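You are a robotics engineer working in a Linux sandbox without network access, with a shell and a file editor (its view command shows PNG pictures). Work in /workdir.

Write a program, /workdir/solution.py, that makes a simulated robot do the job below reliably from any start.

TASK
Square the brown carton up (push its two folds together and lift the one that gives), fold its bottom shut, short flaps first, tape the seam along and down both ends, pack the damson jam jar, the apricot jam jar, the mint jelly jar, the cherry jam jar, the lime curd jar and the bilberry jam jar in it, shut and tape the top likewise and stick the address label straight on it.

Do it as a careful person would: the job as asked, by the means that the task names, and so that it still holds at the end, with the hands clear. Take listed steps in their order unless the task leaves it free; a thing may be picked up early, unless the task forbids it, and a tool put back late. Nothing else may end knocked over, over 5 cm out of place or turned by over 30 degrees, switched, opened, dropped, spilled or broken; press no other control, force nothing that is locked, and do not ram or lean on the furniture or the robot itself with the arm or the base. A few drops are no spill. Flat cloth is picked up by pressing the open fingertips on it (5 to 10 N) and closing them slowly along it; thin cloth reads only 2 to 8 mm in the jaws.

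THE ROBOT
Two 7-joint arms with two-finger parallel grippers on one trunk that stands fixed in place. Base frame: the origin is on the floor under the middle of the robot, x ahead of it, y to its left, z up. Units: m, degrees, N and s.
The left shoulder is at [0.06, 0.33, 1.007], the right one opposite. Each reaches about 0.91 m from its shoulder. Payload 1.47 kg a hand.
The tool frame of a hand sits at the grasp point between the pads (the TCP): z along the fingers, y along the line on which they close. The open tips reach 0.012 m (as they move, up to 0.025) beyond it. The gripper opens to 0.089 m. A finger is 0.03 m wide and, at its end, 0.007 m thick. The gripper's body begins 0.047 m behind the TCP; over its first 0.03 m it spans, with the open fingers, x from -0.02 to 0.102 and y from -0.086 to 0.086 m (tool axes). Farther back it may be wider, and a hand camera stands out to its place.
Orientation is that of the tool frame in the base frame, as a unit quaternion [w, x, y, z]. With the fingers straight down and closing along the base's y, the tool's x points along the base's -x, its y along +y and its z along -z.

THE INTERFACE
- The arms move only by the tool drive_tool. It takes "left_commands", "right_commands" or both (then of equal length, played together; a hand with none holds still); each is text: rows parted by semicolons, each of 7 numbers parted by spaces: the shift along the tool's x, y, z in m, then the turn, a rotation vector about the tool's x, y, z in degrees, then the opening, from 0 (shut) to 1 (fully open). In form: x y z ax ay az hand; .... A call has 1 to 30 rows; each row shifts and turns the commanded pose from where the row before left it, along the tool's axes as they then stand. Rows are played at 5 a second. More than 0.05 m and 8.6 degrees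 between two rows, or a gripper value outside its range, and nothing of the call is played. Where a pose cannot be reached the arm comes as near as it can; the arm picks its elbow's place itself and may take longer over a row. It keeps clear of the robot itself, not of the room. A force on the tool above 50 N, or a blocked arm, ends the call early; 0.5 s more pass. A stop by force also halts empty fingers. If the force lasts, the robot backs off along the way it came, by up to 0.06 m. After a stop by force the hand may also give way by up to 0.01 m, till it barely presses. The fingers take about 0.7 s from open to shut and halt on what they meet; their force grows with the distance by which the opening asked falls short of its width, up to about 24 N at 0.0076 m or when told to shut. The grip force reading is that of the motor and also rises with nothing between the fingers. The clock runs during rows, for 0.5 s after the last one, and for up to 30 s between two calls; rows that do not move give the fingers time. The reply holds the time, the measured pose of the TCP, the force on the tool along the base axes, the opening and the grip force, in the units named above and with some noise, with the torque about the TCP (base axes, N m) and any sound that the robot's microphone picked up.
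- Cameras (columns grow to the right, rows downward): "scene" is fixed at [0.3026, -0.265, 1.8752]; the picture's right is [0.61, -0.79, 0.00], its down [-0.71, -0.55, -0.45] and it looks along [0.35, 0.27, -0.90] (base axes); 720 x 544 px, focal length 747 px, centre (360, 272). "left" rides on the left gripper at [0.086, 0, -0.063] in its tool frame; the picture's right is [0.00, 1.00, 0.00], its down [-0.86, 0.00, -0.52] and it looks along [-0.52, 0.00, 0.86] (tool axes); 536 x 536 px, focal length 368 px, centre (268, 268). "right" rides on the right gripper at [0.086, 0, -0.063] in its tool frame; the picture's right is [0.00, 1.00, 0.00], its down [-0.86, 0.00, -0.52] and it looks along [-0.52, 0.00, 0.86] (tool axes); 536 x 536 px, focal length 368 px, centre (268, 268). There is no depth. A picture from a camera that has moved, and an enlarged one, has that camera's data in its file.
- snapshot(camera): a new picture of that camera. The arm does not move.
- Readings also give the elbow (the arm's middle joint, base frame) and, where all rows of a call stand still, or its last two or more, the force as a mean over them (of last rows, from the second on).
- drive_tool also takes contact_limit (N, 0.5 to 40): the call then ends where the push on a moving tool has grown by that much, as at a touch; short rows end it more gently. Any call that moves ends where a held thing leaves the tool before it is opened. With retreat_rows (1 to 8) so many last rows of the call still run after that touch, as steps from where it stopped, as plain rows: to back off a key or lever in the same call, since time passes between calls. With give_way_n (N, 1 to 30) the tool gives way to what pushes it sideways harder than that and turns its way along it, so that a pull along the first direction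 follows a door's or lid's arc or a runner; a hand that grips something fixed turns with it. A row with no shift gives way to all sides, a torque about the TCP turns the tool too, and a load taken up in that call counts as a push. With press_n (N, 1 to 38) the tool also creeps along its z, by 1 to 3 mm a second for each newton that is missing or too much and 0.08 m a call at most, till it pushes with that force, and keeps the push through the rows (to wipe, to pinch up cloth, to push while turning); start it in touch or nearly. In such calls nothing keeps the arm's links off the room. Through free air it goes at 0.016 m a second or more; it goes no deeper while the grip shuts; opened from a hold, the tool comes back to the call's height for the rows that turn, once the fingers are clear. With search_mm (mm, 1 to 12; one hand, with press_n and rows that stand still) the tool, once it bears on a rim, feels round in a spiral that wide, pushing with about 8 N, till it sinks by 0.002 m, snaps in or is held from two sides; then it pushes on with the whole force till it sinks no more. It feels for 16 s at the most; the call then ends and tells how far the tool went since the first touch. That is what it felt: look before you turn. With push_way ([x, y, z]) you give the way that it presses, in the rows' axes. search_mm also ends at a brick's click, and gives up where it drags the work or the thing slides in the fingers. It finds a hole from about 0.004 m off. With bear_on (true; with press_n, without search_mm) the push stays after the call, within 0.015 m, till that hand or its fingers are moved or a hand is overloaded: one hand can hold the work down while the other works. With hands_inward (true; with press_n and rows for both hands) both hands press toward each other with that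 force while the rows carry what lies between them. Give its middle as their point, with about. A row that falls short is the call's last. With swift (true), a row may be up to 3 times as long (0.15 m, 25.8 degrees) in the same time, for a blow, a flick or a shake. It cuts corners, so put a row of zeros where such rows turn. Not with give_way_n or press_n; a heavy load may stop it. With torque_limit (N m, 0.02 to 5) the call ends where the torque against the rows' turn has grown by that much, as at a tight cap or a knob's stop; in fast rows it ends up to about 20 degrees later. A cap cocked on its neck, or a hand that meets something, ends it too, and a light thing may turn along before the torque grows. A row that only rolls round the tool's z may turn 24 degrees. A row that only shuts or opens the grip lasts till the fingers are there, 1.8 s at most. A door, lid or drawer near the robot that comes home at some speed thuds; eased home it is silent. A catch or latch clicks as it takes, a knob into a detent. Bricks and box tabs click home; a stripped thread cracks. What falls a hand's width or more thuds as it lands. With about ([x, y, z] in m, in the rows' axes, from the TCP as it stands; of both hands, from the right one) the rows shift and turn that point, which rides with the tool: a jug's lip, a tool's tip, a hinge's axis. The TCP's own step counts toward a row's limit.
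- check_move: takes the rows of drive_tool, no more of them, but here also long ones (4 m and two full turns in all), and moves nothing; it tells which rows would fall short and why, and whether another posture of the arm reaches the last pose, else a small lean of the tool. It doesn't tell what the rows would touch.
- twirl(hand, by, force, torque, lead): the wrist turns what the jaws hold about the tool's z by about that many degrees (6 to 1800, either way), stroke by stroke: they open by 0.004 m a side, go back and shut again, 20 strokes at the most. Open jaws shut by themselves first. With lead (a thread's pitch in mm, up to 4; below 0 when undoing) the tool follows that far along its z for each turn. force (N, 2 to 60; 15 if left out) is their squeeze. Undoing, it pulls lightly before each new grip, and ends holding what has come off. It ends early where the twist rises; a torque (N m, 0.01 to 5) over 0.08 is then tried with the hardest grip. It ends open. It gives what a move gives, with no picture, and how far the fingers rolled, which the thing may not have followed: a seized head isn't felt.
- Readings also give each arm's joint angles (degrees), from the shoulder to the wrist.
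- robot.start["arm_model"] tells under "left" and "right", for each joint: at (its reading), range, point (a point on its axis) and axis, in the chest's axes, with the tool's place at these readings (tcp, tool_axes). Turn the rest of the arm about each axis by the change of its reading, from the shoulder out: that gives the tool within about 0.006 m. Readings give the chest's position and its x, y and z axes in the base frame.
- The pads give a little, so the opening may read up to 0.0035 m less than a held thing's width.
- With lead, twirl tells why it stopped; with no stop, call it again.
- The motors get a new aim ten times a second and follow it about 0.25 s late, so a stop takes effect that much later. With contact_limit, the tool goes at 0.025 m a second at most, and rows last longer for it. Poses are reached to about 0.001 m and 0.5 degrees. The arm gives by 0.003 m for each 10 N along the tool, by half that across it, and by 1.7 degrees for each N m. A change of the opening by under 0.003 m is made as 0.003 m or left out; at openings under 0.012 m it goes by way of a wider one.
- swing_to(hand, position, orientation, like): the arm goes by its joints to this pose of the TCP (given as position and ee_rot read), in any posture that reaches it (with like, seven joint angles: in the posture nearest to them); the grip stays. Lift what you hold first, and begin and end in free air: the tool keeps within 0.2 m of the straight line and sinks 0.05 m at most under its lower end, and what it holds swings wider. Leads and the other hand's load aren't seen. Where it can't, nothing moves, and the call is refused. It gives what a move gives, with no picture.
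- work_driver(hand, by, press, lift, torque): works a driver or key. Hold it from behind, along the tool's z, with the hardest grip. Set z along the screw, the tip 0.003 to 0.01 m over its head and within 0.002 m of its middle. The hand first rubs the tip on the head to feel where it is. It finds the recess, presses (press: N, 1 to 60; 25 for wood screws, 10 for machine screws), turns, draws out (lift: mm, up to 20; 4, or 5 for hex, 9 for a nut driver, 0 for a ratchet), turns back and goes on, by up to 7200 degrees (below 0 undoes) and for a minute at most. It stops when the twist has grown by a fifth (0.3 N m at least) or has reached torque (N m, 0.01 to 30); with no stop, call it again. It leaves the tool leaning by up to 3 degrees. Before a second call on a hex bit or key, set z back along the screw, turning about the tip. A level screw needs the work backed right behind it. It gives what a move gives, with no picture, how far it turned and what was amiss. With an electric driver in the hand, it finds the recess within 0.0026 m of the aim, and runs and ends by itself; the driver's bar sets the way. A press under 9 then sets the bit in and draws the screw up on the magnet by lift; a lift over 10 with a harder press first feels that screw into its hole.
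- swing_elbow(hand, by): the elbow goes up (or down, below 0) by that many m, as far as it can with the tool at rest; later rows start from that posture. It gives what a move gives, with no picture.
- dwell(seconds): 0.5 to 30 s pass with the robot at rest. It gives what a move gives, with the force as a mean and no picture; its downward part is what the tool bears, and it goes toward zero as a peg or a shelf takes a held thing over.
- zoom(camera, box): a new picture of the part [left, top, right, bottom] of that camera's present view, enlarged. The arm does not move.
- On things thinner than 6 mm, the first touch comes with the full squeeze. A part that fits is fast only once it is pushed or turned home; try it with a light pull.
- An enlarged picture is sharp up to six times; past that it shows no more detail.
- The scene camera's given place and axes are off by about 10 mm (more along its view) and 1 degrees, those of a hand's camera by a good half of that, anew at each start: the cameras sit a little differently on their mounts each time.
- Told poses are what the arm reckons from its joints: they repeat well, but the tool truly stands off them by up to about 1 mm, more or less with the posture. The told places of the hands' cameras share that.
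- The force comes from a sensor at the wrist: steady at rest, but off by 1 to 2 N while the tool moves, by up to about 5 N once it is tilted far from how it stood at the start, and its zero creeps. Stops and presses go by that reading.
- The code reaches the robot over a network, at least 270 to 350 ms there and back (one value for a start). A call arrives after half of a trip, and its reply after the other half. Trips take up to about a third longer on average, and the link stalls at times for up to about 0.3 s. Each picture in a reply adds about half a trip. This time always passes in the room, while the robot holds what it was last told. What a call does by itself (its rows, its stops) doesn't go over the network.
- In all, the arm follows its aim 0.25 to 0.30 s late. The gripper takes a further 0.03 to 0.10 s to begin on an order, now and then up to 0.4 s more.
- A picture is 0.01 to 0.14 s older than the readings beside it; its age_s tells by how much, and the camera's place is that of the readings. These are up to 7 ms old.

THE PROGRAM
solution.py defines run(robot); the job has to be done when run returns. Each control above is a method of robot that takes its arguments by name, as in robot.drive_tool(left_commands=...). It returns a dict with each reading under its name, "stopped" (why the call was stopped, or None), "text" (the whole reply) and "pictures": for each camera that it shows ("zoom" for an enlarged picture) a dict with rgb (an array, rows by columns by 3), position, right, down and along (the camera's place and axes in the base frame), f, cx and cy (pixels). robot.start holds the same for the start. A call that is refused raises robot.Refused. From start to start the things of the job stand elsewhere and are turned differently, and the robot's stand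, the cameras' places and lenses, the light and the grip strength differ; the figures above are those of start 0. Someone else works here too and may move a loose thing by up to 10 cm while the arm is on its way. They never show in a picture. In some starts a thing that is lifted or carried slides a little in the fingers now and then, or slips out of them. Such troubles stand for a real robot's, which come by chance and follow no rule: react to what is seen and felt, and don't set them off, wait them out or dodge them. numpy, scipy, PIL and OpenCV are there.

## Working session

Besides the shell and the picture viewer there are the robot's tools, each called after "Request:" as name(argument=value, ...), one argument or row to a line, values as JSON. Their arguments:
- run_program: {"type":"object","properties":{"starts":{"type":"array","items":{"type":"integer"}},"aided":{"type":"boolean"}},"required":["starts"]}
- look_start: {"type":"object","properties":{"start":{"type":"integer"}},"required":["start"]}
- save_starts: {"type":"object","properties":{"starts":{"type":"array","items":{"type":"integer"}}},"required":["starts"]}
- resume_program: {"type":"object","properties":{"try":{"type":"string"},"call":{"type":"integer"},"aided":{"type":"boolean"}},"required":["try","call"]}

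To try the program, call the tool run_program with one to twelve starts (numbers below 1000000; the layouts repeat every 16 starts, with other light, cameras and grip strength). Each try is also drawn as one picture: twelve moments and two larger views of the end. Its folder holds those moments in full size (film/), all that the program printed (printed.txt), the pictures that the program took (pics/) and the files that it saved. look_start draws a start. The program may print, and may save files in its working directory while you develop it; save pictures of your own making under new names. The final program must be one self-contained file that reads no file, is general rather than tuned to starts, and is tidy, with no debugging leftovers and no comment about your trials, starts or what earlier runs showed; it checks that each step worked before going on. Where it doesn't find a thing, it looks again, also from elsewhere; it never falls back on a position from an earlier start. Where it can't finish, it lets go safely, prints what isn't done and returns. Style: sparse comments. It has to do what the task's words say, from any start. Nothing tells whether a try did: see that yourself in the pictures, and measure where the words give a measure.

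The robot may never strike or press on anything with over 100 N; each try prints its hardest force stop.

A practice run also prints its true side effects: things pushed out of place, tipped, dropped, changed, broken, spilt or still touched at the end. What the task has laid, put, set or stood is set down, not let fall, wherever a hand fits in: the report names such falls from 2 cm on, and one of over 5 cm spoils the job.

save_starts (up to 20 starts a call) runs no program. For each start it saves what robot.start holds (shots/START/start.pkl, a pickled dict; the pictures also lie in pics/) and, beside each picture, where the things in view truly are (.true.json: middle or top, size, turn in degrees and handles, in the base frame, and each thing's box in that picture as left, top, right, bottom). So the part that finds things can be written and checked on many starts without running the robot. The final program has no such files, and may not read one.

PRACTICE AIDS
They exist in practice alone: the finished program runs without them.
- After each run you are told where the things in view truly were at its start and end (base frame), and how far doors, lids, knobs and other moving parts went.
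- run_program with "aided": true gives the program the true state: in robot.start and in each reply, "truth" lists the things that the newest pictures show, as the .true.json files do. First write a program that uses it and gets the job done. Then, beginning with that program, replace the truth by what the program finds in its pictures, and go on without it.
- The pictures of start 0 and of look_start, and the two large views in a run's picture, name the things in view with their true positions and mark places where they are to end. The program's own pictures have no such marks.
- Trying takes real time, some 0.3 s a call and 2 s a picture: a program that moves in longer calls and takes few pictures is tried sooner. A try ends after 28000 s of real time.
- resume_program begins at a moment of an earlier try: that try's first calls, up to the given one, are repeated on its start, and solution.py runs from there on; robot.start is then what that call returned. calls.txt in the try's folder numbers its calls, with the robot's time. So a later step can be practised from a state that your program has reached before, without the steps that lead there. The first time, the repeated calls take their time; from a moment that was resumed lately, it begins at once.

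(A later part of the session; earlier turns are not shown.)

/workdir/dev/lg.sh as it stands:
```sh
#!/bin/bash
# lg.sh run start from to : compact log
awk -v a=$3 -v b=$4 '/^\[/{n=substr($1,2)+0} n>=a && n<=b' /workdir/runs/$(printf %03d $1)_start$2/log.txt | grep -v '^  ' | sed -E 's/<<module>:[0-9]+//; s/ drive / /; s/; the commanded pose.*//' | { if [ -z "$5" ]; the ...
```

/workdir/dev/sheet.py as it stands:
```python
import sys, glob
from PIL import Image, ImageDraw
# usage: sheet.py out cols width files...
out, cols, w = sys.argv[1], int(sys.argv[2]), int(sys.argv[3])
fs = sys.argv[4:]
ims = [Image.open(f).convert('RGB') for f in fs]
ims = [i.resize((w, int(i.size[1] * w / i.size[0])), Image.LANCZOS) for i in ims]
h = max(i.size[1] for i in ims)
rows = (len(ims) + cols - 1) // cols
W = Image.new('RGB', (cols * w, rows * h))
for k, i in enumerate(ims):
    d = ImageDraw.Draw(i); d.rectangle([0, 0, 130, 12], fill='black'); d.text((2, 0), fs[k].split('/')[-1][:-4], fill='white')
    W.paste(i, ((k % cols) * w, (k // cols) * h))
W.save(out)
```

Request:
run_program(
  starts=[7,6,0],
  aided=true,
)

```text
start 7: the program ran to its end; ended at 294 s after 118 calls; force stops 0; side effects: jam carton back bottom is still touched; jam carton front bottom is still touched; parcel gun is still touched; picture: runs/037_start7/film.png
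truly, at the start (base frame, m): damson jam jar middle [0.458, 0.333, 0.772], turned 129.0 degrees; brown carton inside top [0.56, 0.085, 0.828], turned -90.0 degrees; apricot jam jar middle [0.779, 0.159, 0.772], turned -10.0 degrees; mint jelly jar middle [0.763, 0.256, 0.772], turned -133.0 degrees; cherry jam jar middle [0.784, -0.215, 0.772], turned -85.0 degrees; lime curd jar middle [0.489, -0.253, 0.772], turned 7.0 degrees; bilberry jam jar middle [0.695, -0.262, 0.772], turned -99.0 degrees; address label middle [0.63, 0.385, 0.816], turned -90.0 degrees; brown carton left bottom flap middle [0.515, 0.12, 0.749], turned to 0.0 degrees (shut 90.0, open 0.0); brown carton back bottom flap middle [0.511, -0.085, 0.752], turned to 0.0 degrees (shut 90.0, open 0.0); brown carton front bottom flap middle [0.511, 0.085, 0.742], turned to 0.0 degrees (shut 90.0, open 0.0); brown carton left wall middle [0.605, 0.12, 0.749], turned to 2.0 degrees (shut 90.0, open 0.0); brown carton back wall middle [0.605, -0.085, 0.752], turned to 178.0 degrees (shut 90.0, open 0.0); label feeder middle [0.656, 0.385, 0.777], turned -90.0 degrees; brown carton left top flap middle [0.695, 0.12, 0.749], turned to 0.0 degrees (shut 90.0, open 0.0)
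truly, at the end (base frame, m): brown carton middle [0.545, -0.071, 0.876], turned -7.0 degrees; damson jam jar middle [0.458, 0.333, 0.772], turned 129.0 degrees; brown carton inside top [0.556, 0.015, 0.921], turned -7.0 degrees; apricot jam jar middle [0.694, 0.518, 0.772], turned 59.0 degrees; mint jelly jar middle [0.718, 0.244, 0.772], turned -155.0 degrees; cherry jam jar middle [0.564, -0.506, 0.772], turned -113.0 degrees; lime curd jar middle [0.489, -0.253, 0.772], turned 7.0 degrees; bilberry jam jar middle [0.683, -0.53, 0.772], turned 177.0 degrees; address label middle [0.63, 0.385, 0.816], turned -90.0 degrees; brown carton left bottom flap middle [0.476, 0.026, 0.923], turned to 90.0 degrees (shut 90.0, open 0.0); red tape gun middle [0.686, 0.03, 1.038], turned 80.0 degrees; brown carton back bottom flap middle [0.557, 0.059, 0.927], turned to 90.3 degrees (shut 90.0, open 0.0); brown carton front bottom flap middle [0.551, -0.028, 0.927], turned to 90.3 degrees (shut 90.0, open 0.0); brown carton left wall middle [0.433, 0.031, 0.876], turned to 91.5 degrees (shut 90.0, open 0.0); brown carton back wall middle [0.562, 0.102, 0.876], turned to 88.5 degrees (shut 90.0, open 0.0); brown carton right bottom flap middle [0.632, 0.004, 0.923], turned to 90.0 degrees (shut 90.0, open 0.0)
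truly, parts that move: brown carton left bottom flap turns from 90 (shut) to 0 (open) degrees: 0 at the start, 0 to 95.5 on the way, 90 at the end; brown carton back bottom flap turns from 90 (shut) to 0 (open) degrees: 0 at the start, -32.6 to 90.3 on the way, 90.3 at the end; brown carton front bottom flap turns from 90 (shut) to 0 (open) degrees: 0 at the start, -33.1 to 90.3 on the way, 90.3 at the end; brown carton left wall turns from 90 (shut) to 0 (open) degrees: 2 at the start, 2 to 134.5 on the way, 91.5 at the end; brown carton back wall turns from 90 (shut) to 0 (open) degrees: 178 at the start, 45.5 to 178 on the way, 88.5 at the end; brown carton left top flap turns from 90 (shut) to 0 (open) degrees: 0 at the start, -0.1 to 0 on the way, -0.1 at the end; brown carton back top flap turns from 90 (shut) to 0 (open) degrees: 0 at the start, 0 to 0.1 on the way, 0.1 at the end; brown carton front top flap turns from 90 (shut) to 0 (open) degrees: 0 at the start, 0 to 1.1 on the way, 1.1 at the end
snag: the tape does not stick 117
FAILED step 6 tape the bottom Snag('the tape does not stick') call 117

start 6: the program ran to its end; ended at 410 s after 164 calls; force stops 0; side effects: gift jar is still touched; picture: runs/037_start6/film.png
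truly, at the start (base frame, m): brown carton middle [0.581, 0.021, 0.742], turned -62.0 degrees; damson jam jar middle [0.511, 0.301, 0.772], turned -16.0 degrees; brown carton inside top [0.541, 0.0, 0.828], turned -62.0 degrees; apricot jam jar middle [0.502, 0.209, 0.772], turned -145.0 degrees; mint jelly jar middle [0.692, 0.221, 0.772], turned 93.0 degrees; cherry jam jar middle [0.497, -0.3, 0.772], turned -4.0 degrees; lime curd jar middle [0.66, -0.29, 0.772], turned 46.0 degrees; bilberry jam jar middle [0.76, -0.3, 0.772], turned 103.0 degrees; address label middle [0.65, 0.34, 0.816], turned -78.0 degrees; label feeder middle [0.675, 0.346, 0.777], turned -78.0 degrees; brown carton left top flap middle [0.644, 0.094, 0.749], turned to 0.0 degrees (shut 90.0, open 0.0); brown carton left wall middle [0.564, 0.052, 0.749], turned to 2.0 degrees (shut 90.0, open 0.0); brown carton front top flap middle [0.664, 0.065, 0.742], turned to 0.0 degrees (shut 90.0, open 0.0); brown carton left bottom flap middle [0.485, 0.01, 0.749], turned to 0.0 degrees (shut 90.0, open 0.0); brown carton front bottom flap middle [0.498, -0.023, 0.742], turned to 0.0 degrees (shut 90.0, open 0.0); brown carton back bottom flap middle [0.577, -0.173, 0.752], turned to 0.0 degrees (shut 90.0, open 0.0)
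truly, at the end (base frame, m): brown carton middle [0.539, -0.073, 0.792], turned 168.0 degrees; damson jam jar middle [0.507, 0.022, 0.856], turned 67.0 degrees; brown carton inside top [0.557, 0.012, 0.748], turned 168.0 degrees; apricot jam jar middle [0.455, 0.384, 0.772], turned -92.0 degrees; mint jelly jar middle [0.692, 0.221, 0.772], turned 93.0 degrees; cherry jam jar middle [0.502, -0.317, 0.772], turned -7.0 degrees; lime curd jar middle [0.537, -0.542, 0.772], turned 19.0 degrees; bilberry jam jar middle [0.669, -0.579, 0.772], turned 109.0 degrees; address label middle [0.65, 0.34, 0.816], turned -78.0 degrees; brown carton right top flap middle [0.44, 0.037, 0.882], turned to -1.4 degrees (shut 90.0, open 0.0); brown carton right wall middle [0.441, 0.037, 0.792], turned to 91.7 degrees (shut 90.0, open 0.0); brown carton front top flap middle [0.534, -0.096, 0.879], turned to -32.7 degrees (shut 90.0, open 0.0); brown carton back top flap middle [0.586, 0.118, 0.879], turned to -32.8 degrees (shut 90.0, open 0.0); brown carton back wall middle [0.581, 0.095, 0.792], turned to 88.3 degrees (shut 90.0, open 0.0); brown carton right bottom flap middle [0.483, 0.027, 0.746], turned to 89.8 degrees (shut 90.0, open 0.0); brown carton back bottom flap middle [0.572, 0.053, 0.742], turned to 90.1 degrees (shut 90.0, open 0.0)
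truly, parts that move: brown carton left top flap turns from 90 (shut) to 0 (open) degrees: 0 at the start, -0.1 to 0 on the way, -0.1 at the end; brown carton left wall turns from 90 (shut) to 0 (open) degrees: 2 at the start, 2 to 110.6 on the way, 91.7 at the end; brown carton front top flap turns from 90 (shut) to 0 (open) degrees: 0 at the start, -32.7 to 1.6 on the way, -32.7 at the end; brown carton left bottom flap turns from 90 (shut) to 0 (open) degrees: 0 at the start, -0.1 to 93.2 on the way, 89.9 at the end; brown carton front bottom flap turns from 90 (shut) to 0 (open) degrees: 0 at the start, -33 to 90.3 on the way, 90.1 at the end; brown carton back bottom flap turns from 90 (shut) to 0 (open) degrees: 0 at the start, -33.6 to 90.3 on the way, 90.1 at the end; brown carton back wall turns from 90 (shut) to 0 (open) degrees: 178 at the start, 45 to 178 on the way, 88.3 at the end; brown carton back top flap turns from 90 (shut) to 0 (open) degrees: 0 at the start, -32.9 to 0.6 on the way, -32.8 at the end
snag: the damson jam jar does not go down into the carton 163
FAILED step 10 pack the damson jam jar Snag('the damson jam jar does not go down into the carton') call 163

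start 0: the program ran to its end; ended at 243 s after 102 calls; force stops 0; side effects: none; picture: runs/037_start0/film.png
truly, at the start (base frame, m): damson jam jar middle [0.541, 0.4, 0.772], turned -57.0 degrees; brown carton inside top [0.614, 0.098, 0.828], turned -103.0 degrees; apricot jam jar middle [0.628, 0.28, 0.772], turned 77.0 degrees; mint jelly jar middle [0.796, 0.273, 0.772], turned -26.0 degrees; cherry jam jar middle [0.567, -0.23, 0.772], turned -108.0 degrees; lime curd jar middle [0.673, -0.253, 0.772], turned -77.0 degrees; bilberry jam jar middle [0.878, -0.228, 0.772], turned 134.0 degrees; address label middle [0.658, 0.421, 0.816], turned -83.0 degrees; brown carton left bottom flap middle [0.578, 0.142, 0.749], turned to 0.0 degrees (shut 90.0, open 0.0); brown carton front bottom flap middle [0.566, 0.108, 0.742], turned to 0.0 degrees (shut 90.0, open 0.0); brown carton left wall middle [0.666, 0.122, 0.749], turned to 2.0 degrees (shut 90.0, open 0.0)
truly, at the end (base frame, m): brown carton middle [0.575, -0.074, 0.876], turned -11.0 degrees; damson jam jar middle [0.541, 0.4, 0.772], turned -57.0 degrees; brown carton inside top [0.592, 0.011, 0.921], turned -11.0 degrees; apricot jam jar middle [0.588, 0.276, 0.772], turned 135.0 degrees; mint jelly jar middle [0.718, 0.299, 0.772], turned 16.0 degrees; cherry jam jar middle [0.6, -0.299, 0.772], turned -114.0 degrees; lime curd jar middle [0.506, -0.311, 0.772], turned -37.0 degrees; bilberry jam jar middle [0.684, -0.526, 0.772], turned 129.0 degrees; address label middle [0.658, 0.421, 0.816], turned -83.0 degrees; brown carton back bottom flap middle [0.621, 0.117, 0.964], turned to -32.4 degrees (shut 90.0, open 0.0); brown carton right bottom flap middle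 [0.715, -0.014, 0.966], turned to -0.0 degrees (shut 90.0, open 0.0); brown carton left bottom flap middle [0.476, 0.034, 0.966], turned to -0.0 degrees (shut 90.0, open 0.0); brown carton back wall middle [0.617, 0.094, 0.876], turned to 92.8 degrees (shut 90.0, open 0.0); brown carton front bottom flap middle [0.57, -0.098, 0.963], turned to -33.4 degrees (shut 90.0, open 0.0); brown carton right wall middle [0.715, -0.014, 0.876], turned to 87.2 degrees (shut 90.0, open 0.0); brown carton left wall middle [0.476, 0.034, 0.876], turned to 87.2 degrees (shut 90.0, open 0.0)
truly, parts that move: brown carton left bottom flap turns from 90 (shut) to 0 (open) degrees: 0 at the start, 0 to 0 on the way, -0 at the end; brown carton front bottom flap turns from 90 (shut) to 0 (open) degrees: 0 at the start, -33.8 to 0.4 on the way, -33.4 at the end; brown carton left wall turns from 90 (shut) to 0 (open) degrees: 2 at the start, 2 to 134.5 on the way, 87.2 at the end; brown carton back bottom flap turns from 90 (shut) to 0 (open) degrees: 0 at the start, -32.7 to 0.1 on the way, -32.4 at the end; brown carton right bottom flap turns from 90 (shut) to 0 (open) degrees: -0 at the start, -0 to -0 on the way, -0 at the end; brown carton back wall turns from 90 (shut) to 0 (open) degrees: 178 at the start, 45.5 to 178 on the way, 92.8 at the end; brown carton right top flap turns from 90 (shut) to 0 (open) degrees: -0 at the start, -0 to -0 on the way, -0 at the end; brown carton back top flap turns from 90 (shut) to 0 (open) degrees: 0 at the start, 0 to 0 on the way, 0 at the end
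snag: a hand did not reach its goal 101
FAILED step 5 fold the bottom shut Snag('a hand did not reach its goal') call 101
```

```bash
cd /workdir; dev/lg.sh 37 7 99 117 | cut -c1-170; echo; dev/lg.sh 37 0 101 101 J; echo; dev/lg.sh 37 6 64 67 | cut -c1-200;  dev/lg.sh 37 6 108 164 | cut -c1-190
```

```text
[99 t=250] swing rest:254<tape:1113 | L 0.420 0.330 1.120 F(-0.5 0.1 0.3) o=88.8 
[100 t=254] look_down:769<take_gun:1089 | R 0.567 -0.400 0.982 F(0.2 0.4 -0.9) o=88.8 
[101 t=254] snaps look_down:770<take_gun:1089 right Bb=45 Bw=88 Fb=51 Ft=1 Lb=89 Lw=92 in [0.556, 0.018, 0.921] yaw -7.0 tilt 90
[102 t=256] take_gun:1097<tape:1114 | R 0.584 -0.403 0.817 F(0.1 0.0 -0.2) o=53.6 
[103 t=259] take_gun:1098<tape:1114 | R 0.583 -0.402 0.772 F(0.0 0.0 0.2) o=53.6 
[104 t=261] grip:237<take_gun:1100 | R 0.583 -0.402 0.772 F(-1.1 0.8 1.7) o=22.1 
[105 t=264] take_gun:1101<tape:1114 | R 0.583 -0.403 1.052 F(0.2 0.2 -4.2) o=22.1 
[106 t=268] look_at_carton:775<find_carton:1317 | L 0.444 0.219 1.075 F(-1.1 -0.8 1.6) o=88.8 
[107 t=268] snaps look_at_carton:777<find_carton:1317 left Bb=45 Bw=88 Fb=51 Lb=89 Lw=92 Rb=89 in [0.556, 0.018, 0.921] yaw -7.0 tilt 90
CARTON folded 107 1 height 0.876 expected 0.549 0.011 -11.000 true 0.556 0.018 -7.000
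[108 t=272] tape:1120<attempt:1232 | L 0.491 0.025 1.056 F(-0.6 -0.1 1.0) o=88.8 
[109 t=276] tape:1121<attempt:1232 | L 0.486 0.025 0.957 F(0.2 -0.2 13.2) o=36.4 
[110 t=282] tape:1141<attempt:1232 | L 0.486 0.024 0.957 F(-2.4 0.9 14.4) o=36.4 | R 0.732 -0.007 1.063 F(0.7 -3.1 -6.2) o=22.1 
[111 t=284] roll:1133<tape:1144 | L 0.486 0.024 0.957 F(-1.9 0.9 14.3) o=36.4 | R 0.708 -0.004 1.063 F(0.9 -3.1 -5.8) o=22.1 
[112 t=286] roll:1133<tape:1146 | L 0.486 0.024 0.957 F(-1.9 1.0 14.3) o=36.4 | R 0.698 -0.003 1.063 F(0.7 -3.1 -5.8) o=22.1 
[113 t=287] roll:1133<tape:1146 | L 0.486 0.024 0.957 F(-1.9 1.0 14.4) o=36.4 | R 0.690 -0.002 1.063 F(0.7 -3.2 -6.0) o=22.1 
[114 t=289] roll:1133<tape:1146 | L 0.486 0.024 0.957 F(-1.9 0.9 14.3) o=36.4 | R 0.683 -0.001 1.063 F(0.9 -2.8 -6.2) o=22.1 
[115 t=290] roll:1133<tape:1146 | L 0.485 0.024 0.957 F(-1.9 0.1 14.2) o=36.4 | R 0.676 0.001 1.063 F(1.3 -1.8 -5.9) o=22.1 
[116 t=292] roll:1133<tape:1146 | L 0.485 0.023 0.957 F(-1.6 -0.7 13.8) o=36.4 | R 0.669 0.002 1.063 F(2.1 -1.2 -5.9) o=22.1 
[117 t=293] roll:1133<tape:1148 | L 0.485 0.024 0.957 F(-1.6 0.0 14.0) o=36.4 | R 0.662 0.001 1.085 F(0.7 -3.3 -6.3) o=22.1 
SNAG Traceback (most recent call last):
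<run_path>.Snag: the tape does not stick

Traceback (most recent call last):
<run_path>.Snag: the tape does not stick


[101 t=243] fold:1050<attempt:1232 | L 0.685 0.121 1.074 F(0.0 0.0 -0.2) o=88.3 J(-156 -53 126 31 66 108 -95) | R 0.384 -0.064 1.109 F(-2.5 -0.8 1.8) o=0.0 J(-9 -64 51 149 28 31 20) left hand out of reach, approached as far as the arm can: row 9 (row 9: the ar
SNAG Traceback (most recent call last):
<run_path>.Snag: a hand did not reach its goal

Traceback (most recent call last):
<run_path>.Snag: a hand did not reach its goal


[64 t=146] square:988<attempt:1232 | R 0.555 -0.141 0.890 F(-1.1 -0.2 0.9) o=44.0 
[65 t=149] square:989<attempt:1232 | R 0.556 -0.119 0.874 F(-1.3 -0.1 0.8) o=44.0 
[66 t=155] square:990<attempt:1232 | R 0.555 -0.307 1.003 F(-0.8 0.2 0.1) o=44.0 
=== STEP 3 fold the bottom shut stand_up after call 66
[67 t=161] look_at_carton:775<find_carton:1317 | L 0.450 0.085 1.027 F(0.4 -0.1 0.7) o=88.5 | R 0.450 -0.333 1.026 F(1.3 1.3 -0.2) o=86.7 
[108 t=267] tape:1120<attempt:1232 | L 0.489 0.023 1.057 F(0.5 -0.2 -0.4) o=88.7 
[109 t=272] tape:1121<attempt:1232 | L 0.483 0.022 0.957 F(2.0 0.8 10.1) o=35.2 
[110 t=278] tape:1141<attempt:1232 | L 0.483 0.022 0.957 F(0.9 1.4 11.3) o=35.2 | R 0.732 -0.011 1.064 F(1.8 1.3 -5.4) o=22.0 
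[111 t=280] roll:1133<tape:1144 | L 0.483 0.022 0.957 F(0.7 1.5 11.2) o=35.2 | R 0.708 -0.008 1.064 F(3.6 0.9 -5.0) o=22.0 heard: rip
[112 t=282] roll:1133<tape:1146 | L 0.483 0.022 0.957 F(0.2 1.4 11.5) o=35.2 | R 0.701 -0.009 1.064 F(7.0 1.0 -5.0) o=22.0 
[113 t=284] roll:1133<tape:1148 | L 0.483 0.022 0.956 F(-0.5 1.2 11.8) o=35.2 | R 0.700 -0.009 1.086 F(6.7 0.8 -5.5) o=22.5 heard: rip
[114 t=287] roll:1133<tape:1151 | L 0.483 0.022 0.957 F(0.5 1.0 11.4) o=35.2 | R 0.676 -0.004 1.128 F(2.9 1.2 1.6) o=22.0 heard: rip, rip
[115 t=290] roll:1133<tape:1152 | L 0.483 0.022 0.956 F(0.4 1.2 11.4) o=35.2 | R 0.608 0.005 1.129 F(2.3 1.3 1.9) o=22.0 heard: rip, rip
[116 t=294] tape:1153<attempt:1232 | L 0.593 0.173 1.016 F(0.4 0.1 0.4) o=44.0 
[117 t=300] roll:1133<tape:1155 | R 0.449 0.024 1.109 F(2.2 0.9 2.0) o=22.0 heard: rip, rip, rip
[118 t=305] roll:1133<tape:1156 | R 0.317 0.040 1.064 F(1.7 1.3 1.7) o=22.0 heard: rip, rip
[119 t=307] tape:1157<attempt:1232 | L 0.574 0.022 0.956 F(-1.0 0.2 9.4) o=44.5 
[120 t=310] roll:1133<tape:1159 | L 0.574 0.022 0.956 F(-0.9 0.5 9.3) o=44.5 | R 0.272 0.045 1.044 F(-0.8 1.7 -1.4) o=22.0 heard: rip
[121 t=311] roll:1133<tape:1159 | L 0.574 0.022 0.956 F(-1.2 0.4 9.5) o=44.5 | R 0.267 0.046 1.041 F(1.8 1.4 -5.4) o=22.0 
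[122 t=313] roll:1133<tape:1159 | L 0.574 0.022 0.956 F(-0.9 0.5 9.2) o=44.5 | R 0.265 0.047 1.035 F(-1.2 1.5 -2.6) o=22.0 
[123 t=314] roll:1133<tape:1159 | L 0.574 0.023 0.956 F(-0.8 0.7 9.3) o=44.5 | R 0.263 0.048 1.031 F(-3.3 1.0 0.1) o=22.0 
[124 t=316] roll:1133<tape:1160 | L 0.576 0.024 0.956 F(3.2 -0.3 6.9) o=44.7 | R 0.259 0.050 1.015 F(-11.1 2.7 9.2) o=23.2 
[125 t=318] roll:1133<tape:1161 | L 0.576 0.024 0.956 F(2.6 0.2 7.7) o=44.7 | R 0.261 0.047 0.975 F(1.7 1.5 -5.2) o=22.5 
[126 t=320] tape:1164<attempt:1232 | L 0.576 0.024 0.956 F(2.5 0.1 7.9) o=44.7 | R 0.311 0.041 1.028 F(1.8 1.4 -5.5) o=22.0 
[127 t=322] tape:1164<attempt:1232 | L 0.576 0.024 0.956 F(2.1 0.3 7.9) o=44.7 | R 0.358 0.035 1.053 F(1.5 1.6 -5.6) o=22.0 heard: snap
[128 t=325] tape:1170<attempt:1232 | L 0.574 0.123 1.076 F(0.2 -0.1 0.1) o=44.0 | R 0.430 -0.212 1.185 F(1.6 1.7 -5.5) o=22.0 
[129 t=329] return_gun:1105<tape:1172 | R 0.584 -0.452 1.051 F(0.3 0.2 -3.7) o=22.0 
[130 t=332] set_down:897<return_gun:1106 | R 0.584 -0.451 0.805 F(-0.2 0.0 -4.0) o=22.0 
[131 t=334] set_down:898<return_gun:1106 | R 0.585 -0.451 0.772 F(0.5 0.4 -3.3) o=22.0 
[132 t=336] release:244<return_gun:1107 | R 0.585 -0.451 0.772 F(0.6 0.2 0.3) o=54.8 
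[133 t=338] return_gun:1108<tape:1172 | R 0.586 -0.449 0.922 F(0.4 0.7 -0.2) o=54.8 
=== STEP 7 turn the carton over turn_over after call 133
[134 t=342] look_at_carton:775<find_carton:1317 | L 0.450 0.225 1.075 F(0.7 -0.4 0.2) o=88.5 | R 0.453 -0.192 1.076 F(1.3 1.8 -0.4) o=88.7 
[135 t=342] snaps look_at_carton:777<find_carton:1317 left Bb=90 Bw=88 Fb=90 Ft=1 Lb=90 Lw=92 Rb=90 in [0.562, 0.016, 0.921] yaw -7.0 tilt 90
[136 t=342] snaps look_at_carton:777<find_carton:1317 right Bb=90 Bw=88 Fb=90 Ft=1 Lb=90 Lw=92 Rb=90 in [0.562, 0.016, 0.921] yaw -7.0 tilt 90
CARTON shut 136 2 height 0.876 expected 0.554 0.016 -7.000 true 0.562 0.016 -7.000
[137 t=350] turn_over:1074<attempt:1232 | L 0.578 0.150 0.870 F(-0.1 -0.5 0.6) o=47.5 | R 0.548 -0.117 0.871 F(1.4 0.6 -0.5) o=47.5 
[138 t=352] turn_over:1075<attempt:1232 | L 0.577 0.131 0.871 F(1.4 6.8 0.1) o=48.0 | R 0.552 -0.098 0.871 F(0.2 -6.8 0.4) o=48.0 
[139 t=354] turn_over:1076<attempt:1232 | L 0.577 0.131 0.954 F(1.4 7.1 -0.6) o=48.0 | R 0.552 -0.099 0.954 F(0.1 -6.3 -1.4) o=48.0 
[140 t=360] turn_over:1077<attempt:1232 | L 0.581 0.125 0.954 F(4.0 7.2 -0.7) o=48.5 | R 0.535 -0.102 0.954 F(-2.6 -6.7 -1.3) o=48.5 
[141 t=363] turn_over:1078<attempt:1232 | L 0.581 0.124 0.842 F(3.0 6.9 -0.4) o=48.5 | R 0.533 -0.102 0.841 F(-1.3 -6.1 -0.8) o=48.5 
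[142 t=364] turn_over:1079<attempt:1232 | L 0.582 0.125 0.830 F(1.7 8.2 5.8) o=48.5 | R 0.534 -0.101 0.828 F(-1.6 -5.2 3.7) o=48.5 
[143 t=366] turn_over:1080<attempt:1232 | L 0.583 0.142 0.827 F(0.1 -0.3 0.5) o=47.5 | R 0.529 -0.122 0.827 F(1.3 1.1 -0.7) o=47.5 
[144 t=368] turn_over:1081<attempt:1232 | L 0.592 0.192 1.014 F(-0.1 0.1 -0.4) o=47.5 | R 0.519 -0.171 1.015 F(1.1 1.2 -0.8) o=47.5 
=== STEP 8 turn the carton over spread_flaps after call 144
[145 t=371] look_at_carton:775<find_carton:1317 | L 0.450 0.219 0.991 F(0.7 -0.2 0.3) o=88.7 | R 0.453 -0.199 0.992 F(1.1 1.9 -0.3) o=88.7 
[146 t=371] snaps look_at_carton:777<find_carton:1317 left Bt=0 Bw=88 Fb=90 Ft=1 Lt=-0 Rt=-0 Rw=92 in [0.558, 0.01, 0.748] yaw 168.0 tilt 90
[147 t=371] snaps look_at_carton:777<find_carton:1317 right Bt=0 Bw=88 Fb=90 Ft=1 Lt=-0 Rt=-0 Rw=92 in [0.558, 0.01, 0.748] yaw 168.0 tilt 90
CARTON open 147 2 height 0.7925 expected 0.555 0.010 -12.000 true 0.558 0.010 -12.000
[148 t=376] spread_flaps:1032<attempt:1232 | L 0.576 0.095 0.989 F(0.4 0.3 -0.1) o=52.7 | R 0.544 -0.076 0.990 F(0.7 1.2 -0.2) o=53.2 
[149 t=377] spread_flaps:1033<attempt:1232 | L 0.576 0.095 0.928 F(0.7 0.4 -0.5) o=52.7 | R 0.543 -0.075 0.930 F(0.0 0.7 0.2) o=53.2 
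[150 t=383] spread_flaps:1039<attempt:1232 | L 0.586 0.144 0.913 F(0.5 0.2 0.1) o=12.7 | R 0.533 -0.124 0.914 F(1.0 1.0 -0.4) o=13.2 
[151 t=385] spread_flaps:1040<attempt:1232 | L 0.593 0.177 0.962 F(0.4 0.0 0.2) o=44.0 | R 0.525 -0.158 0.962 F(0.8 1.0 -0.5) o=44.5 
=== STEP 9 turn the carton over <lambda> after call 151
[152 t=389] look_at_carton:775<find_carton:1317 | L 0.454 0.219 0.991 F(0.9 -0.3 0.1) o=88.7 | R 0.457 -0.199 0.991 F(1.2 1.8 -0.4) o=88.7 
[153 t=389] snaps look_at_carton:777<find_carton:1317 left Bt=-33 Bw=88 Ft=-33 Lt=-0 Rb=90 Rt=-0 Rw=92 in [0.558, 0.011, 0.748] yaw 168.0 tilt 90
[154 t=389] snaps look_at_carton:777<find_carton:1317 right Bt=-33 Bw=88 Ft=-33 Lt=-0 Rb=90 Rt=-0 Rw=92 in [0.558, 0.011, 0.748] yaw 168.0 tilt 90
CARTON spread 154 2 height 0.7925 expected 0.558 0.010 -12.000 true 0.558 0.011 -12.000
=== STEP 10 pack the damson jam jar <lambda> after call 154
[155 t=394] travel:867<pick_jar:876 | L 0.510 0.301 0.909 F(0.5 0.5 -0.2) o=75.5 
[156 t=394] snaps pick_jar:878<pack:946 left Bb=90 Bt=-33 Bw=88 Ft=-33 Rt=-0 Rw=92 in [0.558, 0.011, 0.748] yaw 168.0 tilt 90
[157 t=396] pick_jar:889<pack:946 | L 0.511 0.301 0.853 F(-0.2 0.4 -0.4) o=75.5 
[158 t=399] pick_jar:890<pack:946 | L 0.511 0.301 0.798 F(0.3 0.1 -0.1) o=75.5 
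[159 t=401] grip:237<pick_jar:892 | L 0.511 0.301 0.799 F(0.3 -0.3 -0.1) o=49.5 
[160 t=405] pack:951<attempt:1232 | L 0.506 0.022 0.993 F(0.1 0.3 -2.1) o=49.5 
[161 t=407] set_down:897<pack:952 | L 0.507 0.023 0.888 F(0.0 0.4 -1.9) o=49.5 
[162 t=408] set_down:898<pack:952 | L 0.506 0.022 0.882 F(0.3 0.1 -2.3) o=49.5 
[163 t=409] set_down:898<pack:952 | R 0.454 -0.198 0.992 F(1.4 2.2 -0.3) o=88.7 
SNAG Traceback (most recent call last):
<run_path>.Snag: the damson jam jar does not go down into the carton

Traceback (most recent call last):
<run_path>.Snag: the damson jam jar does not go down into the carton

[164 t=409] snaps <module>:74<_run_code:88 scene Bt=-33 Bw=88 Fb=90 Ft=-33 Rb=90 Rt=-1 Rw=92 in [0.557, 0.012, 0.748] yaw 168.0 tilt 90
```

```bash
cd /workdir; ls runs/037_start6/pics/*.png | tail -12 | xargs -n1 basename | tr '\n' ' '; ls runs/037_start7/film; python3 dev/sheet.py tmp/a.png 3 520 $(ls runs/037_start7/pics/*.png | tail -3) $(ls runs/037_start6/pics/*.png | tail -8 | head -2) $(ls runs/037_start6/pics/*.png | tail -5 | head -1)
```

```text
115_left.png 116_right.png 130_right.png 137_left.png 169_left.png 170_right.png 182_left.png 183_right.png 189_left.png 190_right.png 193_left.png 201_scene.png 00_0s.png
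01_16s.png
02_46s.png
03_63s.png
04_83s.png
05_103s.png
06_131s.png
07_156s.png
08_187s.png
09_221s.png
10_275s.png
11_294s.png
```

View /workdir/tmp/a.png

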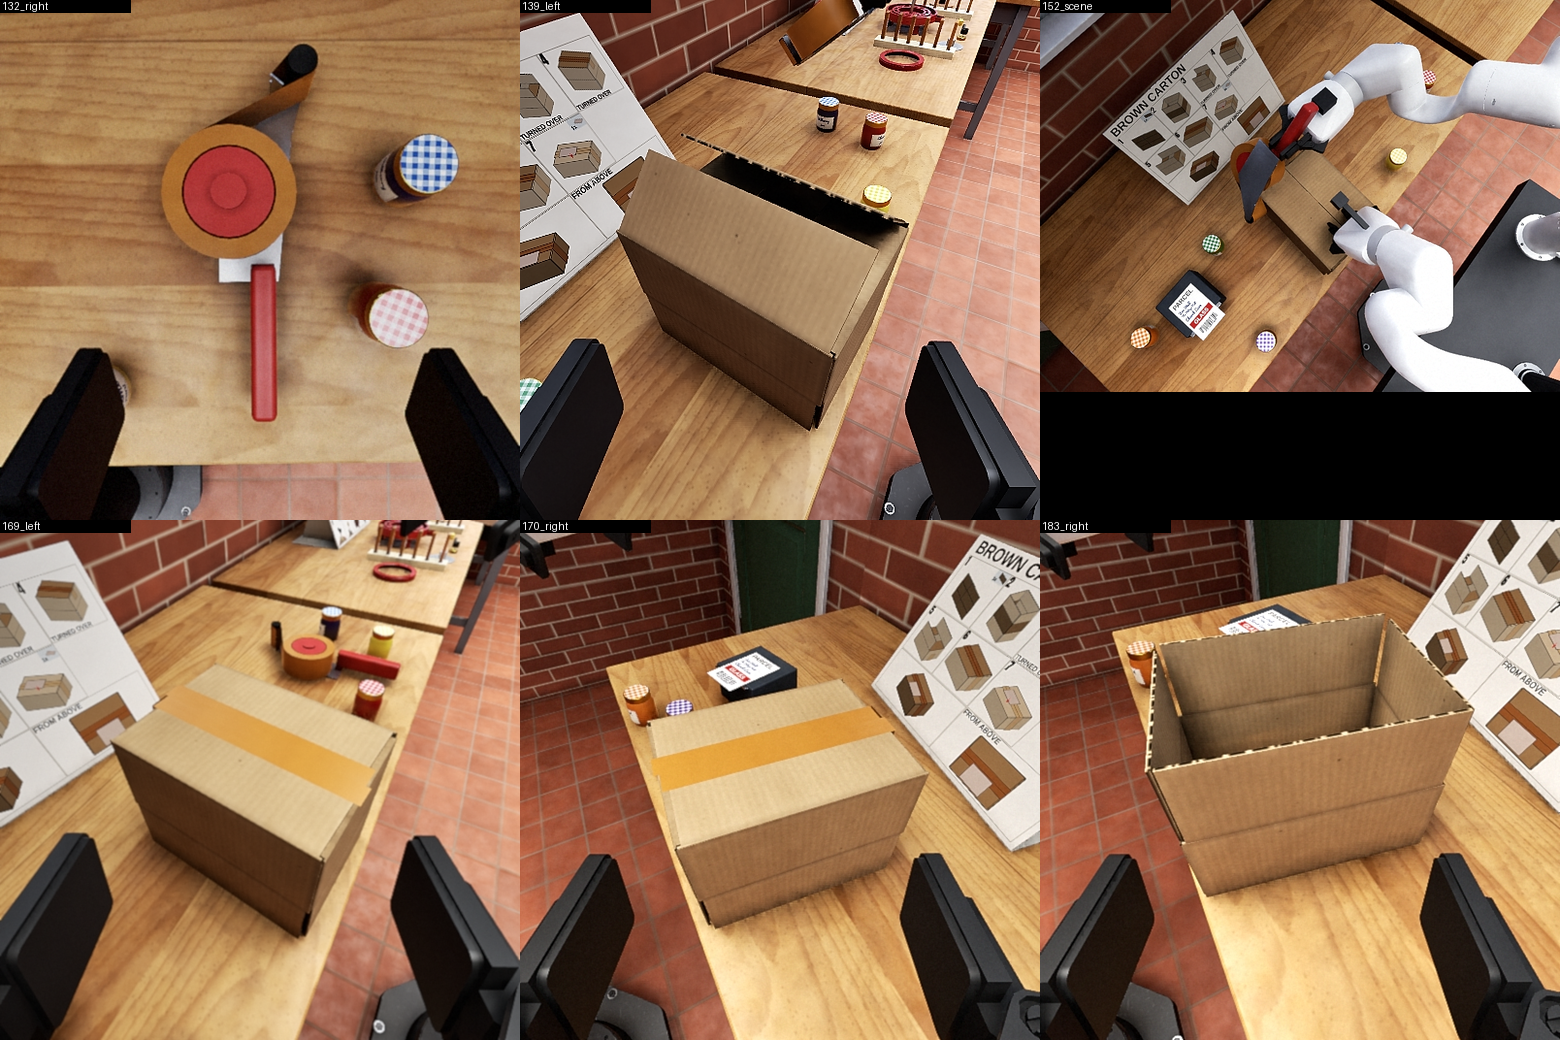

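```bash
cd /workdir; ls; ls dev; wc -l dev/p*.py
```

```text
__pycache__
dev
pics
runs
shots
solution.py
start0
tmp
b.sh
dbg.py
e1.py
e2.py
kin.py
last.sh
layouts.py
lg.sh
lib0.py
lib1.py
mk.sh
off.py
p0_core.py
p1_vision.py
p2_job.py
p3_dev.py
sheet.py
t1.py
t2.py
t3.py
t4.py
top.py
vis.py
  257 dev/p0_core.py
  355 dev/p1_vision.py
  637 dev/p2_job.py
   98 dev/p3_dev.py
 1347 total
```

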